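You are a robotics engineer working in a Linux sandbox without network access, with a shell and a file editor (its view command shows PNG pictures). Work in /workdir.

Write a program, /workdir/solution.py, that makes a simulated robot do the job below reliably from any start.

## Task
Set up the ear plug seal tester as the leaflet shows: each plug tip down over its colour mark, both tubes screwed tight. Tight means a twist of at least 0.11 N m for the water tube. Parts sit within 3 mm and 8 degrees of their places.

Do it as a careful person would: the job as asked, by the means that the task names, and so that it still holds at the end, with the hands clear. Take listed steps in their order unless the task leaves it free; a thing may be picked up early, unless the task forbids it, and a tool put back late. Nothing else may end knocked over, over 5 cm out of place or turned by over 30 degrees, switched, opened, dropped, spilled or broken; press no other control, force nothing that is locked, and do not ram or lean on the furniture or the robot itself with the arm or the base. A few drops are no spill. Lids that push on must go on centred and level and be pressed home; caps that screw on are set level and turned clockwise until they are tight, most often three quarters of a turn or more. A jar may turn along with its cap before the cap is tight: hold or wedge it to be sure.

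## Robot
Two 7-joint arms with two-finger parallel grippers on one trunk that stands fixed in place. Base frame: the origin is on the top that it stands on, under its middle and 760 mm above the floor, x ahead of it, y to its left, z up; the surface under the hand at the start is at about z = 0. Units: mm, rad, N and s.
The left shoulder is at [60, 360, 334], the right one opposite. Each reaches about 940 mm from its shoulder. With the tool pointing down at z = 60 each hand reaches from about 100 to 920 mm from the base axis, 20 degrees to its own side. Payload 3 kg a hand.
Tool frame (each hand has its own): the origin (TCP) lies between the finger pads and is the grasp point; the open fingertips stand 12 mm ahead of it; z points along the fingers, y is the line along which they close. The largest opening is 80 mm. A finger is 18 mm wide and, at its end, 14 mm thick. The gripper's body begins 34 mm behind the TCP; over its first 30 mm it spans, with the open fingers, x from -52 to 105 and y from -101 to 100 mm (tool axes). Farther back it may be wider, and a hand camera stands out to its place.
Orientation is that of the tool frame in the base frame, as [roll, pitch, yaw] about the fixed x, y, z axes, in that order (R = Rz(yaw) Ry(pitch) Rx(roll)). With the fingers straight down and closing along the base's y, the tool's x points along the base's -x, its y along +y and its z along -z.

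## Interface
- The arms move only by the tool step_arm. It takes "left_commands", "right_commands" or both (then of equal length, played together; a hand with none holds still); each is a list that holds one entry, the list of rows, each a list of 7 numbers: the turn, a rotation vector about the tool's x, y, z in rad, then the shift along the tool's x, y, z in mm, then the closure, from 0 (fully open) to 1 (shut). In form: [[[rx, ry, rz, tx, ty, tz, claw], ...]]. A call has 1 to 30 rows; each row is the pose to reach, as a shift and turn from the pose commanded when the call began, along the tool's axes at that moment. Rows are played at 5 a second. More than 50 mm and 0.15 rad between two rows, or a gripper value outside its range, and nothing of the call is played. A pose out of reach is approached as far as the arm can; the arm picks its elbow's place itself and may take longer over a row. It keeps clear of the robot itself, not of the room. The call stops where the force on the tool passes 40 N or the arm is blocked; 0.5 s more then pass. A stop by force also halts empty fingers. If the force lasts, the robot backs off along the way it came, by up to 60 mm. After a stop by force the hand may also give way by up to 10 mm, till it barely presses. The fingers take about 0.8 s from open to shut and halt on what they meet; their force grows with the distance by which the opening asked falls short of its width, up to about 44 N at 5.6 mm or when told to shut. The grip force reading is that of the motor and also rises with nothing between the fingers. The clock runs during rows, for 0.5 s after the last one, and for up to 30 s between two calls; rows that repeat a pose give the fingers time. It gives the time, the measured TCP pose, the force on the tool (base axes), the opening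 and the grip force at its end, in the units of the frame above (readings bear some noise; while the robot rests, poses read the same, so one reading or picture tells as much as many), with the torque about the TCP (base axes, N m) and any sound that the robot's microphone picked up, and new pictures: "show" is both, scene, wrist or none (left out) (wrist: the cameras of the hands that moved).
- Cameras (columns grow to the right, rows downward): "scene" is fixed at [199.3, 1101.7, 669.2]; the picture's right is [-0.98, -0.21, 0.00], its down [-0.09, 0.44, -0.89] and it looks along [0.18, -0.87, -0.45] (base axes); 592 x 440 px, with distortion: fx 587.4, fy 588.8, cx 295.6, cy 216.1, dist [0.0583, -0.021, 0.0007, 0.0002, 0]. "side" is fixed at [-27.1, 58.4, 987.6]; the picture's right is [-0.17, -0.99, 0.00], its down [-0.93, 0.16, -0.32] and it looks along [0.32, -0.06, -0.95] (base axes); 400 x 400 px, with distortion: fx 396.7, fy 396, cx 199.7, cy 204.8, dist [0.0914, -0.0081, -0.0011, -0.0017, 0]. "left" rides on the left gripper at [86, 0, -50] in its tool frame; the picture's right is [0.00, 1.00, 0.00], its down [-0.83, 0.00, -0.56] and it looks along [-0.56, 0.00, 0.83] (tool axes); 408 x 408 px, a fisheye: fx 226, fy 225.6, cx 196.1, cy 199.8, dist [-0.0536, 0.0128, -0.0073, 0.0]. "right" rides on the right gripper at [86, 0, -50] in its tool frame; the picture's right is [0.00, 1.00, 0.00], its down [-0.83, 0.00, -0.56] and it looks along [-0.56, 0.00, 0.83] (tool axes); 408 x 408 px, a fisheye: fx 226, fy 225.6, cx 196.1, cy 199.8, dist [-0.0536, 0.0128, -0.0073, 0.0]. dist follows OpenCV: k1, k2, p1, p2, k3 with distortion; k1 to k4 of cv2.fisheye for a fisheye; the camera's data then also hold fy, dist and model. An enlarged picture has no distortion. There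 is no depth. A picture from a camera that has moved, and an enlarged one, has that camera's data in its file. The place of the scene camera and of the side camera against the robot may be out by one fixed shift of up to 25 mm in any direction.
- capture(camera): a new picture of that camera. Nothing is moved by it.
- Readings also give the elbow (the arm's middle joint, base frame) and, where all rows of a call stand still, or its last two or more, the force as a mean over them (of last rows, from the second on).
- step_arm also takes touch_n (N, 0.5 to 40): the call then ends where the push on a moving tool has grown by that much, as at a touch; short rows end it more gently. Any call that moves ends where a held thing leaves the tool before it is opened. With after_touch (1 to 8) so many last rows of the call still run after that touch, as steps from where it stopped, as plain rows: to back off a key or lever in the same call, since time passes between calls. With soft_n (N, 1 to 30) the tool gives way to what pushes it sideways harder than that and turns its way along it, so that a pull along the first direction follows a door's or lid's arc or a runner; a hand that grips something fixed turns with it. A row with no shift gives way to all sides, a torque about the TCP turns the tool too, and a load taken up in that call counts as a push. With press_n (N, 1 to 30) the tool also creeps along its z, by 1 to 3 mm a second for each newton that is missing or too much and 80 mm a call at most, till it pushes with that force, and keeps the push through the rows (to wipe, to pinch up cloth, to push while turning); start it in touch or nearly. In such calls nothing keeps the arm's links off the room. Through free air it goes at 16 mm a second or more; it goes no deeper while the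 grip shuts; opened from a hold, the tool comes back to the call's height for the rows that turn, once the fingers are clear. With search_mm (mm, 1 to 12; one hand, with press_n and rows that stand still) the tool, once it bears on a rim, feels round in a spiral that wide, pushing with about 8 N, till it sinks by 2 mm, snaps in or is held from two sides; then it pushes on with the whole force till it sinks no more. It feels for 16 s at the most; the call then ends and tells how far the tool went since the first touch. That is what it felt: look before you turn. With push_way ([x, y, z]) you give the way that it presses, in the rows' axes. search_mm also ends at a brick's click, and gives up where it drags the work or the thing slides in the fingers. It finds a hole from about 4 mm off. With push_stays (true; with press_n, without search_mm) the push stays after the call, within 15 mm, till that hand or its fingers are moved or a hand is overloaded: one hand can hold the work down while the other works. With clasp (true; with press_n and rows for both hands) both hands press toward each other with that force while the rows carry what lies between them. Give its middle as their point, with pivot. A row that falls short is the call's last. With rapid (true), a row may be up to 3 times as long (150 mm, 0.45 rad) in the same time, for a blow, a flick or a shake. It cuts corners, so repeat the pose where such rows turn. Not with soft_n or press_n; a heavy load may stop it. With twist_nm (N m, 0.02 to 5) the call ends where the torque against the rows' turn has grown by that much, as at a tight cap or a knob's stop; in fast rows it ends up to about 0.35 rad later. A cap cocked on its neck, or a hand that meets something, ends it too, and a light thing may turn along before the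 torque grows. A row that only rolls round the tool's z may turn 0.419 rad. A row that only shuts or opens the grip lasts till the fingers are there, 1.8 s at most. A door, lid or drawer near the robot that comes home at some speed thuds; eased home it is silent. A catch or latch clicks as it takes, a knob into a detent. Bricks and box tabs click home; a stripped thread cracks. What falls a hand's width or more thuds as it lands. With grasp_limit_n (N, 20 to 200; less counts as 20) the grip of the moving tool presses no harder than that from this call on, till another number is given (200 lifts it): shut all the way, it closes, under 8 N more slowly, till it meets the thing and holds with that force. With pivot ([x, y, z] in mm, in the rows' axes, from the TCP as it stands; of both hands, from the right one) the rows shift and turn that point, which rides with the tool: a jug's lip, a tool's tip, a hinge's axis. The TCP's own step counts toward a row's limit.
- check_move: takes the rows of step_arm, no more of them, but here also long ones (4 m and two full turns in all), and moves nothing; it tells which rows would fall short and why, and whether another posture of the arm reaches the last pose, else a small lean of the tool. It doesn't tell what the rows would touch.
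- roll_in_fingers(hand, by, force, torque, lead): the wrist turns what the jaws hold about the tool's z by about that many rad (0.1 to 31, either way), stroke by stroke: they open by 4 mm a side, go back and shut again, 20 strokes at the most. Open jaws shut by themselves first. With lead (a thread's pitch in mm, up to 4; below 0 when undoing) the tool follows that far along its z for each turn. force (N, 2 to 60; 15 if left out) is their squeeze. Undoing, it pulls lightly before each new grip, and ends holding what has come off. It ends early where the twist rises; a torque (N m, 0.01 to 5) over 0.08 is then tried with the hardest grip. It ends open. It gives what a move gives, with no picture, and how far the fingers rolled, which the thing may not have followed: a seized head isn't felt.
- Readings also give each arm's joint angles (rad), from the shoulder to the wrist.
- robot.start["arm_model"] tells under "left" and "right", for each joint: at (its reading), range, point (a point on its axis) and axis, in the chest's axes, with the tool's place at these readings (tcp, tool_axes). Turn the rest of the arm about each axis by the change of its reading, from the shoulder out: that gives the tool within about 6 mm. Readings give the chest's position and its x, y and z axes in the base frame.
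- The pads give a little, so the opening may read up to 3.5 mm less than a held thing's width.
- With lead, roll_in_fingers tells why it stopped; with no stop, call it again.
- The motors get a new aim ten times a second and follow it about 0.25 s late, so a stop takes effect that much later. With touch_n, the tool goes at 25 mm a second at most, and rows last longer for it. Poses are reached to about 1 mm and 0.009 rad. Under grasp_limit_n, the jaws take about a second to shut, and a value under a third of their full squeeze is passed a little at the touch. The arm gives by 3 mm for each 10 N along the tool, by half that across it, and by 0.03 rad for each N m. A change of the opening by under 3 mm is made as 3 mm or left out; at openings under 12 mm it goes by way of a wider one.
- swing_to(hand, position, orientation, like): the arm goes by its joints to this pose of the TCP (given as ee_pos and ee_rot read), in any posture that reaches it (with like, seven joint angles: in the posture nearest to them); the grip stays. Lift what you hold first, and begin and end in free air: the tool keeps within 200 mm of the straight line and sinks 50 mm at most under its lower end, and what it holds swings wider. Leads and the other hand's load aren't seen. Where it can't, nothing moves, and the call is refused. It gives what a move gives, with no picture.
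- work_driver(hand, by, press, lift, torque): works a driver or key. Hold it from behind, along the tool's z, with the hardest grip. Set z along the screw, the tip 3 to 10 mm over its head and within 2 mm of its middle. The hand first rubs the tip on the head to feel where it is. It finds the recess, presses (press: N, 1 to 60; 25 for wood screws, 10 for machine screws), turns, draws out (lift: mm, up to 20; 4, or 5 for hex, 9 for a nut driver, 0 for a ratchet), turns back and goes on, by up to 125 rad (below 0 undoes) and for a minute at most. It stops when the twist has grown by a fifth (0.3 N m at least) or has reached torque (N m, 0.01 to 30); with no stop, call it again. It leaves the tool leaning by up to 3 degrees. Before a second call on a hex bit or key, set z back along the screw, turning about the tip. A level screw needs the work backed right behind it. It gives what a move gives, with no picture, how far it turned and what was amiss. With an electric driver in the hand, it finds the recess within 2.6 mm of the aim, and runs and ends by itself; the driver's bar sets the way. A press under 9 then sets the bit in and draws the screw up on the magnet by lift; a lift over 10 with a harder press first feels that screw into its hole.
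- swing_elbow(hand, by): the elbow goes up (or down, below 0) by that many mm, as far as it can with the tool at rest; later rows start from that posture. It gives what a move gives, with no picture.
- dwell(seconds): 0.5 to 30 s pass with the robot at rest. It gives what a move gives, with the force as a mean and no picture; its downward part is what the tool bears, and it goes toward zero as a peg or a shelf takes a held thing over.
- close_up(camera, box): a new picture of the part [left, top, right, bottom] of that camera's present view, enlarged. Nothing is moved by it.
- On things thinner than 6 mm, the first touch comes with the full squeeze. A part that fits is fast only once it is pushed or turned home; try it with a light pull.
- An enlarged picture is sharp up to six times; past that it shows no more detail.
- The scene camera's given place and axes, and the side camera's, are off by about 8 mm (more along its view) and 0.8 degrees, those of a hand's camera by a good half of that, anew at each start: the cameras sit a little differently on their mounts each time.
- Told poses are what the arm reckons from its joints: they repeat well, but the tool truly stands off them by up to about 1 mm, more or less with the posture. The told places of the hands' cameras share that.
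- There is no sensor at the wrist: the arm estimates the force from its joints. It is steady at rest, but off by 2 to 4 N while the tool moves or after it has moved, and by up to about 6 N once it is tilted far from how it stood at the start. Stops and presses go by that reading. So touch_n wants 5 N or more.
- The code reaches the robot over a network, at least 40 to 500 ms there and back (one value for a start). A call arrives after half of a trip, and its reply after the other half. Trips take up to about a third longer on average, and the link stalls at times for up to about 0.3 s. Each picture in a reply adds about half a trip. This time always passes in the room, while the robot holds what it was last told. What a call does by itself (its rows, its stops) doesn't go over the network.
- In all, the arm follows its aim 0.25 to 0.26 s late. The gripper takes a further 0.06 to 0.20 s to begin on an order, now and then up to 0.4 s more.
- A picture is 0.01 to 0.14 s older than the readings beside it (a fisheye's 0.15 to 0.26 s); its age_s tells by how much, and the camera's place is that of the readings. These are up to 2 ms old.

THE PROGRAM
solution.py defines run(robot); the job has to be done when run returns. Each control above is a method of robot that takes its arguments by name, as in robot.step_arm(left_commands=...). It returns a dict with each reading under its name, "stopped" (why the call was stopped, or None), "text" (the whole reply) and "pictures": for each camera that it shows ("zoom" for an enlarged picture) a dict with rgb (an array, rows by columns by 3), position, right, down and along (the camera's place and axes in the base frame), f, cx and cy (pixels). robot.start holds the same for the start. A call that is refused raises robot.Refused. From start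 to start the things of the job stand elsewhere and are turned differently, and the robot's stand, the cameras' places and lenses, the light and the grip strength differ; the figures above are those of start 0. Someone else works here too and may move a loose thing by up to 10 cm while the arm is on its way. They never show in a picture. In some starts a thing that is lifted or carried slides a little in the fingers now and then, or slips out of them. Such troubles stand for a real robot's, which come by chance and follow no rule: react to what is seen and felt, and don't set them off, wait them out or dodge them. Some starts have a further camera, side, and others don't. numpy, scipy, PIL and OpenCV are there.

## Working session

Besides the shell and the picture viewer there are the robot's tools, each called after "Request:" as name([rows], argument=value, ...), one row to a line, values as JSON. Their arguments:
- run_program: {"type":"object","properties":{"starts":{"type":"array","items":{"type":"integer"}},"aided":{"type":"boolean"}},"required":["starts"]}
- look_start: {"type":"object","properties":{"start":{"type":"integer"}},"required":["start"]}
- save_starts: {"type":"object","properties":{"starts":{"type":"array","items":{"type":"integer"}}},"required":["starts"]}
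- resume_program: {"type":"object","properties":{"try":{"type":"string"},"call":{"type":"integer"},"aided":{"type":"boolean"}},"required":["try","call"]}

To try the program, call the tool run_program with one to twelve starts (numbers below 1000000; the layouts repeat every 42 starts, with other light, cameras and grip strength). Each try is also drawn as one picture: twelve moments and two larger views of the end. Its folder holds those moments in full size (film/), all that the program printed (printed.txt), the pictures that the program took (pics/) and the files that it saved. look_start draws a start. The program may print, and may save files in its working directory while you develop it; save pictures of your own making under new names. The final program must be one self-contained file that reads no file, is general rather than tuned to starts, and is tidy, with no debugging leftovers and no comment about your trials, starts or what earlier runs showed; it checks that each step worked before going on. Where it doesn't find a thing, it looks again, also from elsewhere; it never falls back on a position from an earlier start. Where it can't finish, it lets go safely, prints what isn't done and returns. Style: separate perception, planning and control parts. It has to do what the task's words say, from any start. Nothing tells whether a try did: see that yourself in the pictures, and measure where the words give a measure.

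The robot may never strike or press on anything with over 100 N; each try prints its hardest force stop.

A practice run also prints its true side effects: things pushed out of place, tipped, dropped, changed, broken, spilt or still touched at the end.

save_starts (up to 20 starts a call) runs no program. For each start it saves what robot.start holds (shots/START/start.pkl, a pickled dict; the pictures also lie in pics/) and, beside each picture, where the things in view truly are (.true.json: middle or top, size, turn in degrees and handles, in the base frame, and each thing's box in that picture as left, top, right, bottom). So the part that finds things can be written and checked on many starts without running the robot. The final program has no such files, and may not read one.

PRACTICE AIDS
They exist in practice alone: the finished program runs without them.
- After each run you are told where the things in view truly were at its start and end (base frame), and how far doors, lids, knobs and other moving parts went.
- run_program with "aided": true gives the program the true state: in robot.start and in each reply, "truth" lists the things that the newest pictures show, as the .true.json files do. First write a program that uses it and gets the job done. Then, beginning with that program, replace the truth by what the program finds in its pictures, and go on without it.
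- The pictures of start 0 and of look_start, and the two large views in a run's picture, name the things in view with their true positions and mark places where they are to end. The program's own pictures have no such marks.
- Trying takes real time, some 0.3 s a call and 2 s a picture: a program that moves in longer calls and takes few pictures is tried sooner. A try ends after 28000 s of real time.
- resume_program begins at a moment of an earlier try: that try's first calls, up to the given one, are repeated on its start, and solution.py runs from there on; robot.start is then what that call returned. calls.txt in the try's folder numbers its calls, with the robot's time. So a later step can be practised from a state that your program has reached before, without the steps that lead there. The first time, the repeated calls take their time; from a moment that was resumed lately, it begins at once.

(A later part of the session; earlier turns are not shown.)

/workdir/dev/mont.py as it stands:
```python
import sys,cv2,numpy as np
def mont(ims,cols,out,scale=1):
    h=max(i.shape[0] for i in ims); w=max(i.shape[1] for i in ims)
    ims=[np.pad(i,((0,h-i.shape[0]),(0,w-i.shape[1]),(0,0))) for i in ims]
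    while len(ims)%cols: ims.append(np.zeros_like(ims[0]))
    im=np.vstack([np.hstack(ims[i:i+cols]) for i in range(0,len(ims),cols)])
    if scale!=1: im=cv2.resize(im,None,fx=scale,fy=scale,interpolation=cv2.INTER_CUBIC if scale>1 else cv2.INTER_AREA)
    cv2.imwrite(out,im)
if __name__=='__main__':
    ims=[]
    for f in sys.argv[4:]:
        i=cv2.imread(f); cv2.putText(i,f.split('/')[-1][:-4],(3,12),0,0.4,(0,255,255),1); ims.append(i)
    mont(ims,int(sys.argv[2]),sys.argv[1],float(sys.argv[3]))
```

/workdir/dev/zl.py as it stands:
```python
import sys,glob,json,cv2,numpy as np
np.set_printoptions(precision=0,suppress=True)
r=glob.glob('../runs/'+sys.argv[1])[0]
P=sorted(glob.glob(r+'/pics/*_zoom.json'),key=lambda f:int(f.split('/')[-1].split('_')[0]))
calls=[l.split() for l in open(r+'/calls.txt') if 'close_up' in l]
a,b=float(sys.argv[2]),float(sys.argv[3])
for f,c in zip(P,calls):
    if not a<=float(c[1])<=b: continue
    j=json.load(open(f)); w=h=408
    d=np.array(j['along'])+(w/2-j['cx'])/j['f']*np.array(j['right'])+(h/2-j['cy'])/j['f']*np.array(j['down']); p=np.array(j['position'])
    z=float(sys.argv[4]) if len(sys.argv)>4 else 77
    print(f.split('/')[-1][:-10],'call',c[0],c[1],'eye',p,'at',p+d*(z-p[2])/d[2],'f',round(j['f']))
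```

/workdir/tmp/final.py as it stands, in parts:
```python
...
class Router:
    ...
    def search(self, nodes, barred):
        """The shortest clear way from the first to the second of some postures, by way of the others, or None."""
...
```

```bash
cd /workdir/dev && R=../runs/036_start564509/pics; Q=../runs/035_start768139/pics; python3 mont.py ../tmp/a.png 6 0.6 $R/000_left.png $R/000_right.png $(ls $R/*_zoom.png | sort -V | sed -n '1p;2p;5p;6p') $Q/000_left.png $Q/000_right.png $(ls $Q/*_zoom.png | sort -V | sed -n '1p;2p;5p;6p'); cat $R/000_right.json; echo; cat $R/000_left.json
```

```text
{"position": [411.2, -344.1, 326.0], "right": [0.0006, 1.0, 0.0007], "down": [0.8278, -0.0009, 0.5611], "along": [0.5611, 0.0002, -0.8278], "f": 226.0, "cx": 196.1, "cy": 199.8, "fy": 225.6, "dist": [-0.0536, 0.0128, -0.0073, 0.0], "model": "fisheye", "age_s": 0.202}
{"position": [454.7, 144.0, 311.5], "right": [0.0012, 1.0, 0.0017], "down": [0.8285, -0.002, 0.5601], "along": [0.5601, 0.0008, -0.8285], "f": 226.0, "cx": 196.1, "cy": 199.8, "fy": 225.6, "dist": [-0.0536, 0.0128, -0.0073, 0.0], "model": "fisheye", "age_s": 0.23}
```

View /workdir/tmp/a.png

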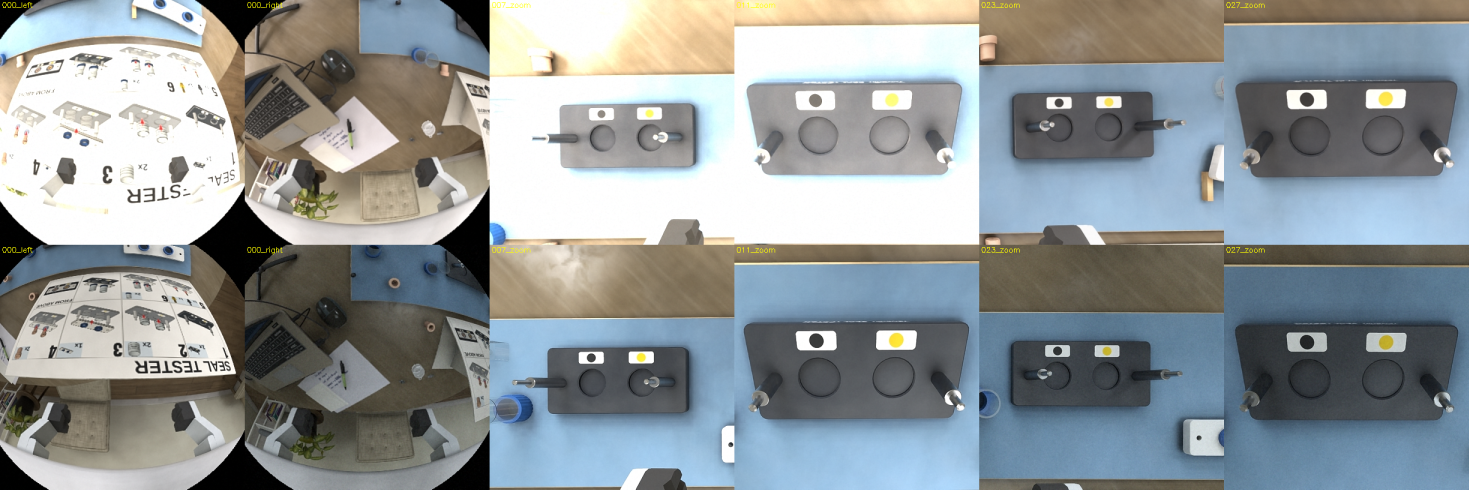

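```bash
cd /workdir/dev && ls ../shots | wc -l; cat > expo3.py <<'EOF'
import glob,cv2,numpy as np,re
from mont import mont
D={}
for f in glob.glob('../shots/*/pics/*_left.png')+glob.glob('../runs/*/pics/000_left.png'):
    s=re.search(r'(?:shots/|start)(\d+)',f)
    if not s: continue
    if 'runs' in f and int(s.group(1)) in [k[0] for k in D]: continue
    for side in ('left','right'):
        i=cv2.imread(f.replace('left',side))
        if i is None: continue
        D[int(s.group(1)),side]=(np.median(i[375:395,170:230]),i)
K=sorted(D,key=lambda k:D[k][0]); print(len(K)); print(np.percentile([D[k][0] for k in K],[0,1,2,5,25,50,75,90,95,98,99,100]))
print([(k,D[k][0]) for k in K[:6]+K[-12:]])
ims=[]
for k in K[:6]+K[-12:]:
    i=D[k][1].copy(); cv2.putText(i,f'{k} {D[k][0]}',(3,22),0,0.8,(0,0,255),2); ims.append(i)
mont(ims,6,'../tmp/a.png',0.55)
EOF
python3 expo3.py
```

```text
42
298
[105.   117.97 125.23 131.   146.   161.5  179.75 195.   206.15 213.06
 217.39 255.  ]
[((23, 'left'), np.float64(105.0)), ((954414, 'right'), np.float64(107.0)), ((492044, 'left'), np.float64(117.0)), ((853947, 'left'), np.float64(118.0)), ((643170, 'right'), np.float64(119.0)), ((134, 'right'), np.float64(121.0)), ((564509, 'right'), np.float64(209.0)), ((129167, 'left'), np.float64(210.0)), ((7, 'left'), np.float64(211.0)), ((128, 'left'), np.float64(211.0)), ((128, 'right'), np.float64(212.0)), ((897346, 'right'), np.float64(213.0)), ((117579, 'right'), np.float64(214.0)), ((620488, 'left'), np.float64(216.0)), ((79, 'left'), np.float64(217.0)), ((901539, 'left'), np.float64(230.0)), ((166, 'right'), np.float64(254.0)), ((564509, 'left'), np.float64(255.0))]
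```

View /workdir/tmp/a.png

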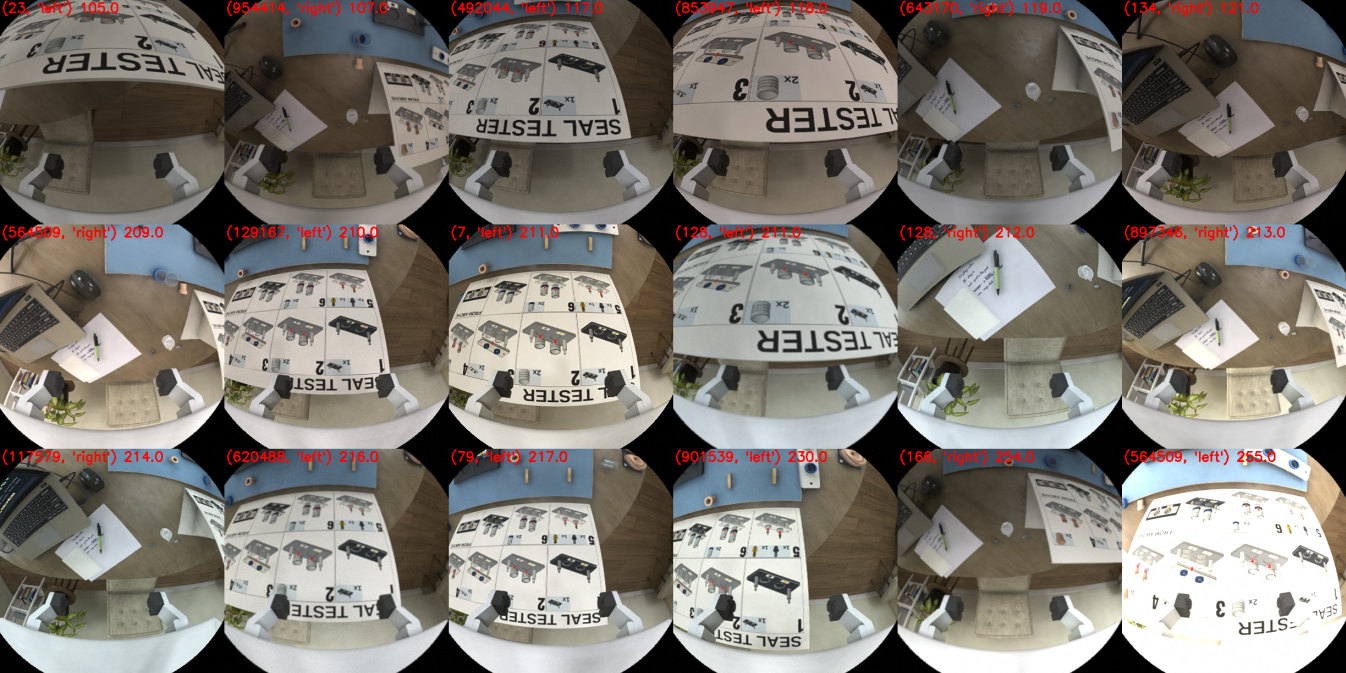

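View /workdir/runs/036_start810056/film.png

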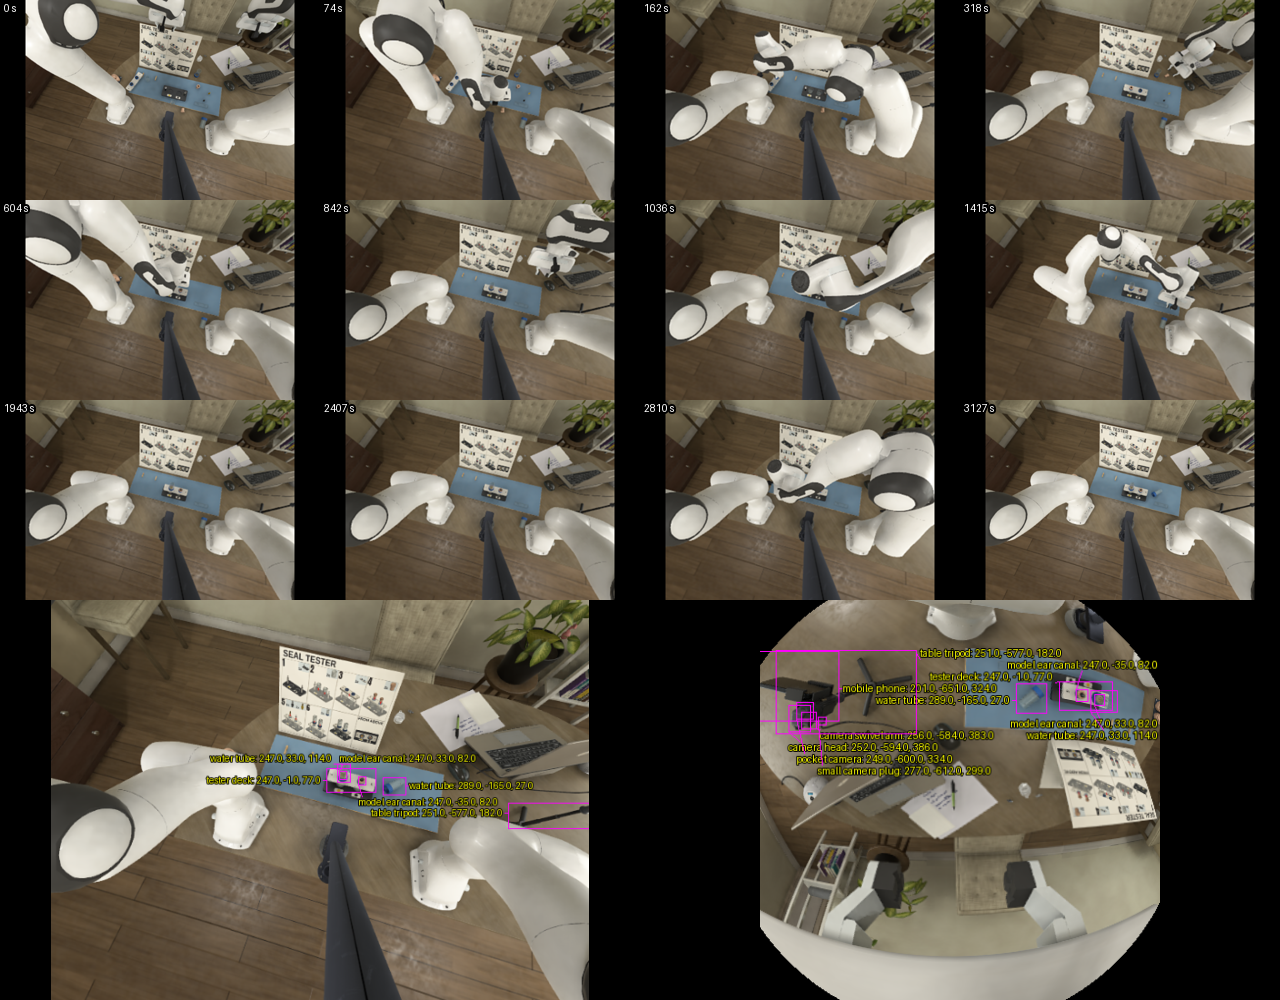

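```bash
cd /workdir/dev && python3 zl.py 036_start810056 760 3200 18 | grep -v " 3[78][0-9]\.\] at" | grep -v "eye \[14[0-4]\. .* [23][0-9][0-9]\.\] at" | cut -c1-100
```

```text
620 call 567 809.6 eye [ 149. -260.  205.] at [ 133. -247.   18.] f 566
622 call 569 813.3 eye [ 148. -260.  152.] at [ 130. -248.   18.] f 365
762 call 706 941.4 eye [ 287. -274.  107.] at [ 149. -258.   18.] f 656
764 call 708 945.4 eye [ 286. -273.   48.] at [ 151. -257.   18.] f 720
936 call 877 1099.8 eye [ 151. -255.  206.] at [ 134. -249.   18.] f 592
938 call 879 1103.5 eye [ 150. -255.  152.] at [ 131. -248.   18.] f 375
1095 call 1034 1246.3 eye [ 287. -273.  107.] at [ 150. -259.   18.] f 656
1097 call 1036 1250.2 eye [ 266. -267.   53.] at [-132. -209.   18.] f 614
1255 call 1192 1388.8 eye [ 151. -255.  205.] at [ 133. -249.   18.] f 588
1257 call 1194 1392.5 eye [ 150. -255.  152.] at [ 131. -249.   18.] f 380
1442 call 1377 1557.8 eye [ 286. -274.  108.] at [ 150. -258.   18.] f 648
1444 call 1379 1561.9 eye [ 286. -272.   48.] at [ 149. -257.   18.] f 726
1473 call 1406 1592.0 eye [ 244. -192.  145.] at [ 144. -253.   18.] f 594
1647 call 1579 1738.3 eye [ 285. -273.  107.] at [ 150. -258.   18.] f 645
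1650 call 1581 1742.2 eye [ 265. -267.   54.] at [-124. -209.   18.] f 614
1852 call 1782 1912.9 eye [ 245. -195.  148.] at [ 141. -257.   18.] f 598
2000 call 1929 2044.5 eye [  79. -219.  219.] at [  74. -242.   18.] f 657
2003 call 1931 2049.1 eye [  80. -220.  145.] at [  76. -242.   18.] f 381
2215 call 2137 2298.2 eye [ 101. -120.  113.] at [  84. -239.   18.] f 461
2367 call 2288 2434.7 eye [  80. -218.  219.] at [  76. -241.   18.] f 656
2369 call 2290 2439.2 eye [  82. -218.  146.] at [  78. -241.   18.] f 387
2408 call 2328 2546.1 eye [192. 298. 166.] at [215. 239.  18.] f 493
2524 call 2444 2655.7 eye [153. 161. 212.] at [198. 180.  18.] f 596
2664 call 2582 2811.7 eye [168. 294. 166.] at [184. 234.  18.] f 495
2781 call 2699 2920.8 eye [153. 161. 212.] at [198. 180.  18.] f 596
2783 call 2701 2924.8 eye [151. 161. 157.] at [200. 182.  18.] f 393
2924 call 2841 3079.6 eye [200. 120. 173.] at [179. 239.  18.] f 651
2926 call 2843 3082.9 eye [201. 120. 129.] at [178. 242.  18.] f 521
```

```bash
cd /workdir/dev && cat src/40_kin.py src/50_plan.py
```

```text
# ======================================================================================
# Planning
# ======================================================================================

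SELF_CLEARANCE = 28.0


def hand_solids(gap):
    """The gripper in its tool frame: fingers, body, side box, camera and its stalk."""
    solids = []
    for side in (-1, 1):
        solids.append(block((-9, 9), side * (gap / 2 + np.array([0, 14])), (-10, 12), spacing=6))
        solids.append(block((-10.5, 10.5), side * (gap / 2 + np.array([7, 24])), (-35, -8)))
    return solids + [
        block((-22, 22), (-102, 102), (-150, -34), spacing=24, pad=2),
        block((-53, -22), (-18, 18), (-84, -35), spacing=18, pad=2),
        Solid(shift([88, 0, -67]) @ turn(Y, -0.6), [15, 15, 14], spacing=15, pad=3),
        block((22, 80), (-8, 8), (-100, -66), spacing=35, pad=2)]


class Space:
    """What one arm has to keep clear of: solids, the other arm, and a floor, which is the table top.

    The hand keeps further off the other arm than the links do, as the robot demands.
    """

    def __init__(self, solids, other_arm=(), floor=0.0):
        self.floor = floor
        self.solids = solids + [solid.padded(SELF_CLEARANCE) for solid in other_arm]
        self.leeway = SELF_CLEARANCE * (np.arange(len(self.solids)) >= len(solids))[:, None]
        self.frames = inverse(np.array([solid.pose for solid in self.solids]))
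        self.half, self.rounded, self.pad = (np.array([[getattr(solid, name)] for solid in self.solids])
                                             for name in ("half", "rounded", "pad"))

    def distances(self, points):
        """From each solid (rows) to each of the points (columns)."""
        return surface_distance(apply(self.frames, points), self.half, self.rounded) - self.pad

    def distance(self, points):
        """How far points on the arm's links stay from everything."""
        gaps = self.distances(points.reshape(-1, 3)) + self.leeway
        return np.minimum(gaps.min(0).reshape(points.shape[:-1]), points[..., 2] - self.floor)

    def clearance(self, body, poses, enough=20.0):
        """How far solids that ride on a frame stay from everything, at each pose of that frame."""
        out, back = np.full(len(poses), enough), inverse(poses)
        for piece in body:
            points = apply(poses, piece.points())
            out = np.minimum(out, points[..., 2].min(1) - piece.pad - self.floor)
            close = self.distances(spot(poses, spot(piece.pose))) < norm(piece.half) + piece.pad + enough
            for index in np.flatnonzero(close.any(1)):
                solid, which = self.solids[index], close[index] & (out > -8)
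                if which.any():
                    gaps = solid.distance(points[which]).min(1) - piece.pad
                    if np.median(solid.half) < 30 and gaps.min() < 30:
                        gaps = np.minimum(gaps, piece.distance(apply(back[which], solid.points())).min(1) - solid.pad)
                    out[which] = np.minimum(out[which], gaps)
        return out


def signed_angle(axis, a, b):
    return np.arctan2(np.cross(a, b) @ axis, np.sum(a * b, -1) - (a @ axis) * (b @ axis))


def two_turns(first, second, a, b, branch):
    """Angles about two square axes, the second applied first, that take direction a to b."""
    a, b = np.broadcast_arrays(unit(a), unit(b))
    u, v = b @ first, a @ second
    rest = 1 - u * u - v * v
    w = branch * np.sqrt(np.where(rest > 0, rest, np.nan))
    between = np.stack([u, v, w], -1) @ np.array([first, second, np.cross(first, second)])
    return signed_angle(first, between, b), signed_angle(second, a, between)


class Chain:
    """One arm's kinematics and the balls that cover its links."""

    def __init__(self, model, chest):
        self.at, self.limits = np.array(model["at"]), np.array(model["range"])
        self.points = apply(chest, np.array(model["point"]))
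        self.axes = unit(np.array(model["axis"]) @ chest[:3, :3].T)
        tool = shift(model["tcp"])
        tool[:3, :3] = Rotation.from_matrix(np.array(model["tool_axes"]).T).as_matrix()
        self.tool_at = chest @ tool
        shoulder, _, upper, elbow, wrist, _, flange = self.points
        forearm = self.axes[4] * np.sign(self.axes[4] @ (wrist - elbow))
        balls = [(2, shoulder + f * (upper - shoulder), 62) for f in (0.35, 0.6, 0.85)]
        balls += [(3, elbow + d * self.axes[3], 62) for d in (-50, 50)]
        balls += [(4, wrist - d * forearm, 60) for d in (290, 220, 0)]
        balls += [(4, wrist - d * forearm + 75 * self.axes[5], 52) for d in (150, 75, 0)]
        balls += [(5, flange - d * self.tool_at[:3, 2], 52) for d in (147, 92, 37)]
        self.ball_links, self.ball_centres, self.radii = (np.array(column) for column in zip(*balls))

    def joint(self, index, change):
        return turn(self.axes[index], change, self.points[index])

    def links(self, joints):
        moves = [self.joint(i, joints[..., i] - self.at[i]) for i in range(7)]
        return list(itertools.accumulate(moves, np.matmul))

    def tool(self, joints):
        return self.links(joints)[-1] @ self.tool_at

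    def balls(self, joints):
        links = self.links(joints)
        return np.stack([spot(links[i], c) for i, c in zip(self.ball_links, self.ball_centres)], -2)

    def pedestal(self):
        x, y, z = self.points[0]
        column = [drum(radius, (0, top), (x, y), pad=2) for radius, top in ((73, 35), (68, 70), (64, 105), (60, z))]
        return column + [block((x - 155, x + 17), (y - 95, y + 95), (0, 16), pad=1),
                         block((x - 155, x + 8), (y - 84, y + 84), (0, 100), pad=2)]

    def solids(self, joints):
        """The moving links, as obstacles for the other arm."""
        shoulder = Solid(shift(self.points[0]) @ turn(self.axes[0], joints[0]), [0, 70, 30], pad=64)
        return [shoulder] + [Solid(shift(c), [0, 0, 0], pad=r + 10) for c, r in zip(self.balls(joints), self.radii)]

    def postures(self, pose, last=None):
        """Joint angles that reach a pose, for each of many angles of the last joint."""
        last = np.linspace(*self.limits[6], 64) if last is None else last
        shoulder, elbow, wrist = self.points[[0, 3, 4]]
        rest = pose @ inverse(self.tool_at) @ self.joint(6, self.at[6] - last)
        upper, lower = shoulder - elbow, wrist - elbow
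        reach = norm(spot(rest, wrist) - shoulder)
        cosine = (upper @ upper + lower @ lower - reach ** 2) / (2 * norm(upper) * norm(lower))
        bend = signed_angle(self.axes[3], lower, upper)
        q4 = bend - np.sign(bend) * np.arccos(np.where(np.abs(cosine) < 1, cosine, np.nan))
        found = []
        for wrist_branch, shoulder_branch in itertools.product((-1, 1), repeat=2):
            q5, q6 = two_turns(self.axes[4], self.axes[5], spot(inverse(rest), shoulder) - wrist,
                               spot(self.joint(3, -q4), shoulder) - wrist, wrist_branch)
            ball = (rest @ self.joint(5, -q6) @ self.joint(4, -q5) @ self.joint(3, -q4))[:, :3, :3]
            q1, q2 = two_turns(self.axes[0], self.axes[1], self.axes[2], ball @ self.axes[2], shoulder_branch)
            twist = (self.joint(1, -q2) @ self.joint(0, -q1))[:, :3, :3] @ ball
            q3 = signed_angle(self.axes[2], self.axes[1], twist @ self.axes[1])
            found.append(np.stack([q1, q2, q3, q4, q5, q6, last - self.at[6]], -1) + self.at)
        found = np.concatenate(found)
        found = found[np.isfinite(found).all(1)]
        middle = self.limits.mean(1)
        found = (found - middle + np.pi) % (2 * np.pi) - np.pi + middle
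        return found[self.slack(found).min(1) > 0.04]

    def follow(self, joints, pose):
        """The posture that the arm slides into when its tool goes straight to a pose, or None."""
        for _ in range(40):
            links = np.array(self.links(joints))
            tool = links[-1] @ self.tool_at
            error = np.r_[to_step(pose @ inverse(tool))[:3], (spot(pose) - spot(tool)) / 300]
            if norm(error) < 1e-3:
                return joints if self.slack(joints).min() > 0 else None
            axes = np.einsum("nij,nj->ni", links[:, :3, :3], self.axes)
            arms = spot(tool) - np.einsum("nij,nj->ni", links[:, :3, :3], self.points) - spot(links)
            jacobian = np.c_[axes, np.cross(axes, arms) / 300]
            step = jacobian @ np.linalg.solve(jacobian.T @ jacobian + 1e-3 * np.eye(6), error)
            joints = joints + step * min(1, 0.2 / norm(step))
        return None

    def slack(self, joints):
        """How far each joint is from its end; the stretched elbow counts as an end."""
        low = np.maximum(self.limits[:, 0], [-9, -9, -9, 0.68, -9, -9, -9])
        return np.minimum(joints - low, self.limits[:, 1] - joints)

    def strain(self, joints):
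        """Low for postures with the elbow up and all joints far from their ends."""
        near_end = np.maximum(0, 1 - self.slack(joints) / 0.35)
        awkward = ramp(np.abs(joints[..., [1, 3, 4]]), np.array([1.1, 2.8, 1.8]), np.array([1.5, 3.0, 2.6]))
        return 2.0 * (near_end ** 2).sum(-1) + 3.0 * awkward.sum(-1) + np.square(joints[..., [2, 4]]) @ [0.5, 0.15]


class Router:
    """Finds clear postures and joint paths for one arm and what rides on its tool."""

    def __init__(self, chain, space, body):
        self.chain, self.space, self.body = chain, space, body

    def link_clearance(self, joints):
        gaps = self.space.distance(self.chain.balls(joints)) - self.chain.radii
        return gaps[..., 1:].min(-1)

    def posture(self, pose, near=None):
        """The easiest clear posture for a pose, or None, and its cost."""
        found = self.chain.postures(pose)
        cost = self.chain.strain(found) + (0 if near is None else 0.15 * norm(found - near))
        best = np.argsort(cost)[:30]
        best = best[self.link_clearance(found[best]) > 12]
        return (found[best[0]], cost[best[0]]) if len(best) else (None, np.inf)

    def can_slide(self, joints, pose):
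        reached = self.chain.follow(joints, pose)
        return reached is not None and self.link_clearance(reached) > 12

    def is_clear(self, a, b):
        """Whether the straight joint path keeps a margin that grows with the distance from its ends."""
        joints = np.linspace(a, b, 4 + int(norm(b - a) / 0.04))
        if self.link_clearance(joints)[1:-1].min() < min(10, *self.link_clearance(joints[[0, -1]]) - 2):
            return False
        poses = self.chain.tool(joints)
        gaps = self.space.clearance(self.body, poses)
        way = np.r_[0, np.cumsum(norm(np.diff(spot(poses), axis=0)))]
        need = np.minimum(np.minimum(gaps[0] + 0.1 * way, gaps[-1] + 0.1 * (way[-1] - way)) - 3, 14)
        return bool((gaps >= need).all())

    def route(self, start, goal, barred=()):
        """Postures from start to goal with clear straight paths between them, or None."""
        nodes = [start, goal]
        for joints in (start, goal, (start + goal) / 2):
            for rise in (50, 120, 220, 330):
                found = self.chain.postures(shift(rise * Z) @ self.chain.tool(joints))
                nodes += list(found[np.argsort(norm(found - joints))[:1]])
            nodes += [np.array([joints[0] + joints[2], lean, 0, bend, 0, np.pi - bend - lean, joints[6]])
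                      for lean, bend in ((-0.6, 2.6), (-0.5, 2.1))]
        detours = np.linspace(start, goal, 60) + np.random.default_rng(len(barred)).normal(0, 0.3, (60, 7))
        route = self.search(np.array(nodes), barred)
        route = self.search(np.r_[nodes, detours], barred) if route is None else route
        return None if route is None else [start] + [end for leg in zip(route, route[1:]) for end in self.pieces(*leg)]

    def pieces(self, a, b):
        """The ends of the pieces of a joint path, each so nearly straight that the robot takes no way of its own."""
        track = spot(self.chain.tool(np.linspace(a, b, 15)))
        bulge = norm(track - np.linspace(track[0], track[-1], 15)).max()
        if bulge < 150 and track[[0, -1], 2].min() - track[:, 2].min() < 30:
            return [b]
        return self.pieces(a, (a + b) / 2) + self.pieces((a + b) / 2, b)

    def search(self, nodes, barred):
        """The shortest clear way from the first to the second of some postures, by way of the others, or None."""
        usable = (self.space.clearance(self.body, self.chain.tool(nodes)) > 16) & (self.chain.slack(nodes).min(1) > 0)
        usable[:2] = True
        nodes = nodes[usable]
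        queue, reached = [(0.0, 0.0, [0])], set()
        while queue:
            _, length, path = heapq.heappop(queue)
            here = path[-1]
            if here in reached:
                continue
            if len(path) > 1:
                leg = nodes[path[-2:]]
                if any(np.abs(leg - b).max() < 0.1 for b in barred) or not self.is_clear(*leg):
                    continue
            if here == 1:
                return nodes[path]
            reached.add(here)
            for other in set(range(len(nodes))) - reached:
                onward = length + 0.2 + norm(nodes[other] - nodes[here])
                heapq.heappush(queue, (onward + norm(nodes[1] - nodes[other]), onward, path + [other]))
        return None


CLUTTER = block((-300, 1000), (-800, 800), (0, 84))
TRANSIT_HEIGHT = 98.0
LEAST_STRAIN = 0.3
UPRIGHT_PRICE, LYING_PRICE = 2, 8
SIGHT_LINE = Solid(shift([55, 0, -24]) @ turn(Y, 0.72), [35, 0, 0], spacing=7)


@dataclass(eq=False)
class Grip:
    """A way to hold a part: the tool's pose in the part's frame, the part's width there, and a cost."""
    pose: np.ndarray
    width: float
    cost: float

    @property
    def from_above(self):
        return self.pose[2, 2] < -0.999


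def round_grips(shape, width, section, heights):
    """Grips across a round section of a part, from above and leaning to all degrees."""
    axis = np.outer(np.arange(*section, 0.5), Z)
    own, hand = Space(shape.solids, floor=-np.inf), hand_solids(width + 1)
    leans, least = np.radians([14, 26, 36, 44, 52, 60, 75, 90, 108, 128, 140]), 4 if shape in PLUGS.values() else 8
    for lean, (rank, height), aside in itertools.product([0, *leans, *-leans], enumerate(heights), (0, 4, 7.5, 10.5)):
        pose = shift([aside * np.sign(lean), 0, height]) @ turn(Y, lean) @ DOWN
        on_pads = np.clip(8.5 - np.abs(apply(inverse(pose), axis) - 3 * Z).max(1), 0, 3).sum() / 2
        if (lean or not aside) and on_pads > least and own.clearance(hand, pose[None])[0] > 0.2:
            yield Grip(pose, width, 1.5 * abs(lean) + 0.5 * bool(lean) + 0.3 * rank + 0.03 * aside
                       + 2 * ramp(on_pads, 22, 11) + 7 * (on_pads < 11 or aside > 8))


def end_grips(shape):
    """Grips on both ends of a round part that lies on its side."""
    lying = lying_poses(shape)[0]
    for spin, aside in itertools.product((np.pi / 2, -np.pi / 2), (0, 4, -4, 7, -7)):
        tool = shift([0, aside, max(2 * shape.radius - 5, 13.5)]) @ DOWN @ turn(Z, spin)
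        yield Grip(inverse(lying) @ tool, shape.height, 4.5 + 0.1 * aside ** 2 + 2 * (shape in PLUGS.values()))


def deck_grips():
    """Grips across the deck's width and, at a price, across one of its necks."""
    for lean in np.radians([0, 14, -14, 26, -26, 38, -38]):
        raised = shift((12 * np.cos(lean) + 9 * abs(np.sin(lean)) + 1.4) * Z) @ turn(Y, lean) @ DOWN
        for y, spin in itertools.product((0, 22, -22), (np.pi / 2, -np.pi / 2)):
            yield Grip(shift(y * Y) @ turn(Z, spin) @ raised, 48, 3 * abs(lean) + 0.05 * abs(y))
        for centre, spin in itertools.product(SEATS, around(8)):
            yield Grip(shift([*centre, 10]) @ turn(Z, spin) @ raised, 28.3, 3 * abs(lean) + 3 + abs(np.sin(spin)))


SECTIONS = {CUP: [(36, (2, 40), (34, 39, 28, 10, 3))],
            TUBE: [(34, (18, 74), (61, 68, 32)), (38.8, (0, 16), (8, 3, -1))],
            CANAL: [(26, (20, 29.5), (33.3, 29, 25, 21)), (20, (1, 20), (6, 2))],
            **{plug: [(6.2, (20, 29.5), (31.5, 28, 33, 24)), (11.5, (4, 14), (11, 6))] for plug in PLUGS.values()}}


@functools.cache
def grips(shape):
    kinds = [deck_grips()] if shape is DECK else [end_grips(shape)] + [round_grips(shape, *s) for s in SECTIONS[shape]]
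    return sorted(itertools.chain(*kinds), key=lambda grip: grip.cost)


@dataclass
class Approach:
    """A tool pose at a part, the opening that the fingers come or go with, and the posture that reaches it."""
    pose: np.ndarray
    back: float
    opening: float
    joints: np.ndarray
    cost: float

    @property
    def near(self):
        """The pose from which the hand comes in along its fingers."""
        return self.pose @ shift(-self.back * Z)


@dataclass
class Plan:
    """How one arm takes a part and where it puts it: on its seat, or somewhere to be gripped anew."""
    grip: Grip
    pick: Approach
    goal: np.ndarray
    place: Approach
    final: bool
    cost: float

    @property
    def on_tester(self):
        return self.final or self.goal[2, 3] > SHOULDER


class Planner:
    """Plans how one arm takes a part and puts it down, shunning tool poses that have failed before.

    `admits` has the last word on whether the arm can get to a tool pose. `spins` are the turns about a round
    part's axis at which a grip is tried.
    """

    def __init__(self, part, chain, joints, space, shunned, admits, spins):
        self.part, self.chain, self.joints, self.space, self.shunned = part, chain, joints, space, shunned
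        self.admits, self.spins, self.tool, self.memory = admits, spins, chain.tool(joints), {}

    def clear_poses(self, poses, back, openings):
        """Cost, opening and pose, for the tool poses that the hand can come into and be lifted out of.

        Poses that have failed cost more. The one that the hand is about to reach costs less and needs less room.
        """
        at_hand = np.array([is_close(pose, self.tool, 70, 0.2) for pose in poses])
        for rank, opening in enumerate(openings):
            hand = hand_solids(opening)
            fits = self.space.clearance(hand, poses, 2.0) + 1.7 * at_hand > 1
            if fits.any() and opening <= 80:
                free = poses[fits]
                ways = [free @ shift(-d * Z) for d in (0, back / 2, back)] + [shift(h * Z) @ free for h in (25, 60)]
                gaps = self.space.clearance(hand, np.concatenate(ways), 8.0).reshape(len(ways), -1).min(0)
                costs = rank + ramp(gaps, 8, 1) + 0.8 * ramp(self.space.clearance([SIGHT_LINE], free), 16, 4)
                for pose, gap, cost, bonus in zip(free, gaps, costs, at_hand[fits]):
                    if gap + 1.7 * bonus > 1:
                        failures = sum(is_close(pose, other, 25, 0.6) for other in self.shunned)
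                        yield cost + 2 * failures ** 2 - bonus, opening, pose

    def approach(self, poses, grip, openings, joints):
        """The best of the tool poses for a grip, with the fingers at one of the openings, or None."""
        shape, poses = self.part.shape, poses[poses[..., 2, 2] < -0.45]
        if not len(poses):
            return None
        back = 27 - apply(inverse(grip.pose), shape.surface)[:, 2].min() if shape.is_round else 40
        router, best = Router(self.chain, self.space, []), None
        for cost, opening, pose in sorted(self.clear_poses(poses, back, openings), key=lambda option: option[0]):
            if best and cost + LEAST_STRAIN >= best.cost:
                break
            posture, strain = router.posture(pose, joints)
            if cost + strain < (best.cost if best else np.inf):
                lifted = (shift(80 * Z) @ pose @ shift(-d * Z) for d in (0, back))
                if all(router.can_slide(posture, top) for top in lifted) and self.admits(pose, opening):
                    best = Approach(pose, back, opening, posture, cost + strain)
        return best

    @remembered
    def pick(self, grip, skew):
        """Round parts are taken at any turn about their axis; one that is only to be laid down, also askew."""
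        part, pose, spins = self.part, self.part.pose, [0]
        if part.shape.is_round:
            leaning = np.arctan2(part.axis[1], part.axis[0]) * (angle_between(part.axis, Z) > 0.15)
            pose, spins = along(spot(pose), part.axis), leaning + self.spins
        poses = turn(Z, skew, spot(pose, spot(grip.pose) * Z)) @ pose @ turn(Z, spins) @ grip.pose
        width = grip.width / np.cos(skew) + 28 * abs(np.tan(skew))
        return self.approach(poses, grip, (width + 18, np.clip(80, width + 6, width + 8)), self.joints)

    def place(self, grip, goal, joints):
        poses = goal @ grip.pose
        poses = poses[self.space.clearance(hand_solids(grip.width - 1.5)[:4], poses, 2.0) > 0.3]
        return self.approach(poses, grip, [min(grip.width + 12, 80)], joints)

    def plan(self, goals, price, limit):
        """The cheapest plan under a limit that brings the part to one of the goals; price 0 is for its seat."""
        shape, best = self.part.shape, None
        skews = (0, 0.35, -0.35, 0.65, -0.65) if abs(self.part.axis[2]) < 0.3 and price >= LYING_PRICE else (0,)
        ways = [(price + grip.cost + 2 * bool(skew) + 2 * abs(skew), grip, skew)
                for grip in grips(shape) for skew in skews if price or grip.from_above or not shape.is_round]
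        for cost, grip, skew in sorted(ways, key=lambda way: way[0]):
            if cost + 2 * LEAST_STRAIN >= limit:
                break
            for goal in goals:
                pick = (goal[0] @ grip.pose)[2, 2] < -0.45 and self.pick(grip, skew)
                place = pick and cost + pick.cost + LEAST_STRAIN < limit and self.place(grip, goal, pick.joints)
                if place and cost + pick.cost + place.cost < limit:
                    limit = cost + pick.cost + place.cost
                    best = Plan(grip, pick, place.pose @ inverse(grip.pose), place, not price, limit)
        return best


def upright_goals(part, scene):
    """The roomiest place to either side of the stand."""
    space = Space([solid for solid in scene.solids(but=part) if solid is not scene.board[0]])
    for spots in scene.flat_spots():
        room = space.distances(spots + 5 * Z).min(0)
        if room.max() > 32:
            yield shift(spots[np.minimum(room, 60).argmax()]) @ turn(Z, around(24))


def lying_poses(shape):
    """A round shape lying over the origin with its top toward x, rolled either way."""
    poses = turn(Y, np.radians(shape.lying_tilt)) @ turn(Z, [0, np.pi]) @ shift(-shape.middle)
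    return shift(-lowest(shape.solids, poses[0]) * Z) @ poses


@functools.cache
def righting_hand(shape):
    """The room that the hand needs to take a shape, lying over the origin, so that it can be stood up."""
    upright = shift(SHOULDER * Z * (shape in PLUGS.values()))
    for grip, lying in itertools.product(grips(shape), lying_poses(shape)):
        hand = hand_solids(grip.width + 18)
        if min(lowest(hand, pose @ grip.pose) for pose in (lying, upright)) > 1.5:
            return [solid.moved(lying @ grip.pose) for solid in hand]


def lying_goals(part, scene, headings, hand):
    """To either side of the stand, poses in which the part lies free at a new place, with room for a hand."""
    shape, lying = part.shape, lying_poses(part.shape)
    space = Space([solid.padded(6 * (solid is not scene.board[0])) for solid in scene.solids() + scene.awkward])
    room = [drum(shape.height / 2 + 20, (5, 80), spacing=20)] + hand
    for spots in scene.flat_spots():
        frames = shift(spots)[:, None] @ turn(Z, headings)
        free = space.clearance(room, frames.reshape(-1, 4, 4), 1.0).reshape(len(spots), -1) > 0
        best = np.minimum(free.mean(1), 0.7).argmax()
        if free.any():
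            yield from (frames[best, free[best]] @ rest for rest in lying)


def goal_tiers(part, seat, scene):
    """Where a part may go next, with a price; each goal is a set of poses that differ by a turn about the vertical.

    Best is its seat, then upright on the board (a plug in its canal), then lying with its top away from the robot.
    """
    shape, home = part.shape, scene.seated(seat).pose
    homes = home @ turn(Z, around(24 if shape.is_round else 2))
    yield 0, [homes]
    if not shape.is_round or (seat.thread and is_entered(part, seat, home)):
        return
    if shape in PLUGS.values():
        yield UPRIGHT_PRICE, [shift(rise * Z) @ homes for rise in (1.5, 4.5)]
    else:
        yield UPRIGHT_PRICE, upright_goals(part, scene)
    yield LYING_PRICE, lying_goals(part, scene, np.linspace(-0.8, 0.8, 7), righting_hand(shape))
    yield LYING_PRICE + 3, lying_goals(part, scene, np.linspace(-1.8, 1.8, 15), righting_hand(shape))
    yield LYING_PRICE + 9, lying_goals(part, scene, around(24), [])


def is_entered(part, seat, goal):
    """Whether a part stands in the opening of its seat, though perhaps not far in."""
    offset = spot(part.pose) - spot(goal)
    return norm(offset[:2]) < 4 and offset[2] < seat.depth and angle_between(part.axis, Z) < 0.2


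def is_home(part, goal):
    offset = part.middle - spot(goal, part.shape.middle)
    return part.is_sure and norm(offset) < 2.6 and angle_between(part.axis, goal[:3, 2]) < 0.11


def is_close(a, b, distance, angle):
    return bool(norm(spot(a) - spot(b)) < distance and np.sum(a[:3, :3] * b[:3, :3]) > 1 + 2 * np.cos(angle))


def over_goal(goal, held, tool):
    """The tool pose nearest to a given one that brings a part, held at a pose in the tool frame, to its goal."""
    now = tool @ held.pose
    if held.shape.is_round:
        return shift(spot(goal) - spot(now)) @ swing(now[:3, 2], goal[:3, 2], spot(now)) @ tool
    return goal @ turn(Z, np.pi * (goal[:3, 0] @ now[:3, 0] < 0)) @ inverse(held.pose)


def lowest(solids, pose):
    return min(apply(pose, solid.points())[:, 2].min() - solid.pad for solid in solids)


def raised(pose, body, least):
    """A tool pose lifted by at least so much, and till all that rides on the tool is over the clutter."""
    return shift(max(least, TRANSIT_HEIGHT - lowest(body, pose)) * Z) @ pose


def viewpoint(target, distance, yaw, tilt, aside):
    """The tool pose whose camera sees a target at a distance, and at an angle aside from its axis."""
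    turned = turn(Z, yaw) @ DOWN @ turn(Y, tilt)
    return shift(target - spot(turned @ MOUNT @ turn(X, aside), distance * Z)) @ turned
```

```bash
cd /workdir/dev && R=../runs/036_start810056/pics; python3 mont.py ../tmp/a.png 7 0.6 $(for i in 620 622 762 764 936 938 1095 1097 1255 1257 1442 1444 1473 1647 1650 1852 2000 2003 2215 2367 2369 2408 2524 2664 2781 2783 2924 2926; do echo $R/${i}_zoom.png; done)
```

```text
(no output)
```

View /workdir/tmp/a.png

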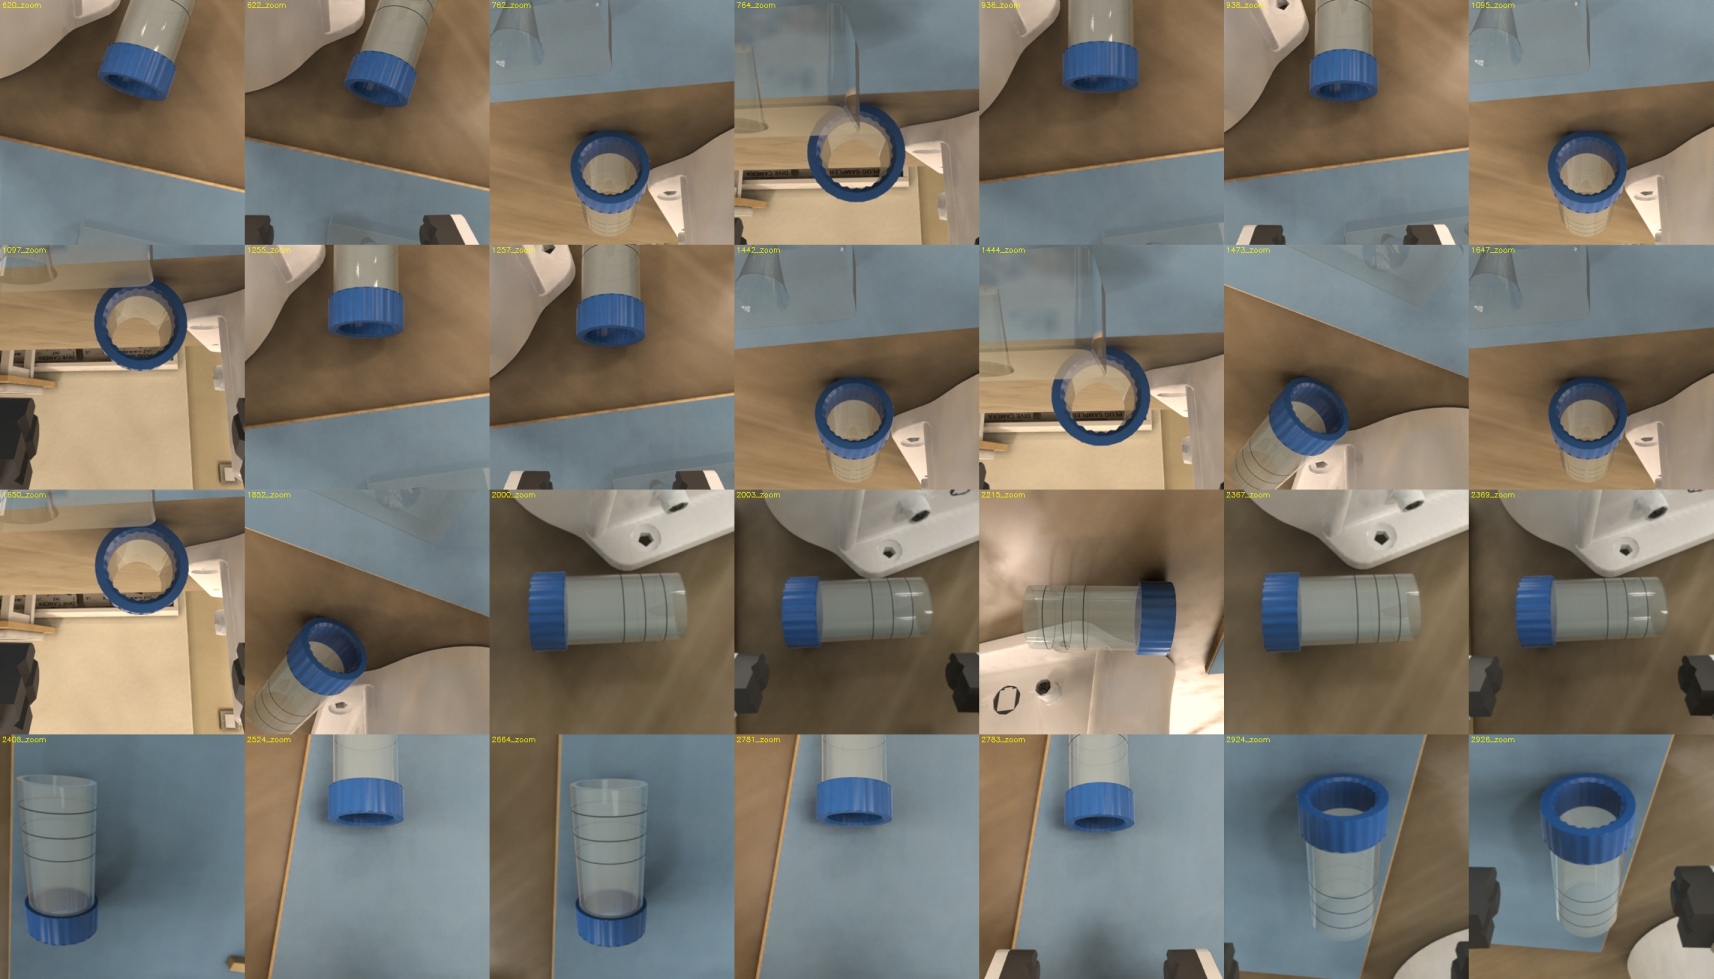

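```bash
cd /workdir/dev && python3 zl.py 036_start810056 560 860 114 | grep -v " 3[78][0-9]\.\] at" | cut -c1-100; python3 zl.py 036_start810056 860 3200 114 | grep "eye \[14[0-4]\.  *3[0-9]\. [23][0-9][0-9]\.\] at" | awk '$NF>600' | cut -c1-100 | head -20
```

```text
465 call 416 661.5 eye [172. -10. 228.] at [219. -16. 114.] f 296
466 call 417 661.8 eye [172. -10. 228.] at [257.  45. 114.] f 500
496 call 446 692.1 eye [  98. -124.  114.] at [  98. -124.  114.] f 450
498 call 448 695.9 eye [  97. -122.   60.] at [118.  49. 114.] f 366
503 call 453 704.7 eye [142.  34. 308.] at [225.   6. 114.] f 519
504 call 454 705.0 eye [142.  34. 308.] at [254.  37. 114.] f 912
508 call 457 708.0 eye [141. -34. 307.] at [224.  -1. 114.] f 516
509 call 458 708.4 eye [141. -34. 307.] at [253. -31. 114.] f 912
620 call 567 809.6 eye [ 149. -260.  205.] at [ 141. -254.  114.] f 566
622 call 569 813.3 eye [ 148. -260.  152.] at [ 143. -257.  114.] f 365
631 call 578 828.9 eye [140. -34. 289.] at [224.  -0. 114.] f 480
632 call 579 829.2 eye [140. -34. 289.] at [237. -32. 114.] f 1328
635 call 582 832.1 eye [142.  33. 307.] at [225.   6. 114.] f 515
636 call 583 832.5 eye [142.  33. 308.] at [254.  37. 114.] f 912
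800 call 744 982.2 eye [141.  34. 307.] at [254.  37. 114.] f 912
966 call 907 1131.9 eye [142.  34. 308.] at [254.  38. 114.] f 901
1107 call 1046 1264.8 eye [141.  34. 308.] at [254.  38. 114.] f 901
1281 call 1217 1426.8 eye [142.  34. 308.] at [255.  37. 114.] f 910
1482 call 1415 1603.8 eye [141.  34. 307.] at [255.  38. 114.] f 901
1660 call 1591 1756.7 eye [142.  34. 307.] at [254.  37. 114.] f 912
1861 call 1791 1925.2 eye [142.  33. 307.] at [254.  38. 114.] f 901
2067 call 1991 2170.8 eye [141.  33. 308.] at [253.  35. 114.] f 932
2225 call 2147 2311.1 eye [142.  33. 308.] at [254.  37. 114.] f 912
2418 call 2338 2561.8 eye [141.  33. 308.] at [253.  35. 114.] f 942
2536 call 2455 2671.0 eye [141.  33. 307.] at [254.  37. 114.] f 901
2675 call 2593 2829.4 eye [141.  32. 308.] at [253.  35. 114.] f 932
2796 call 2714 2943.9 eye [142.  32. 308.] at [254.  36. 114.] f 912
```

```bash
cd /workdir/dev && R=../runs/036_start810056/pics; python3 mont.py ../tmp/a.png 4 0.9 $(for i in 466 496 498 503 504 636 800 966; do echo $R/${i}_zoom.png; done)
```

```text
(no output)
```

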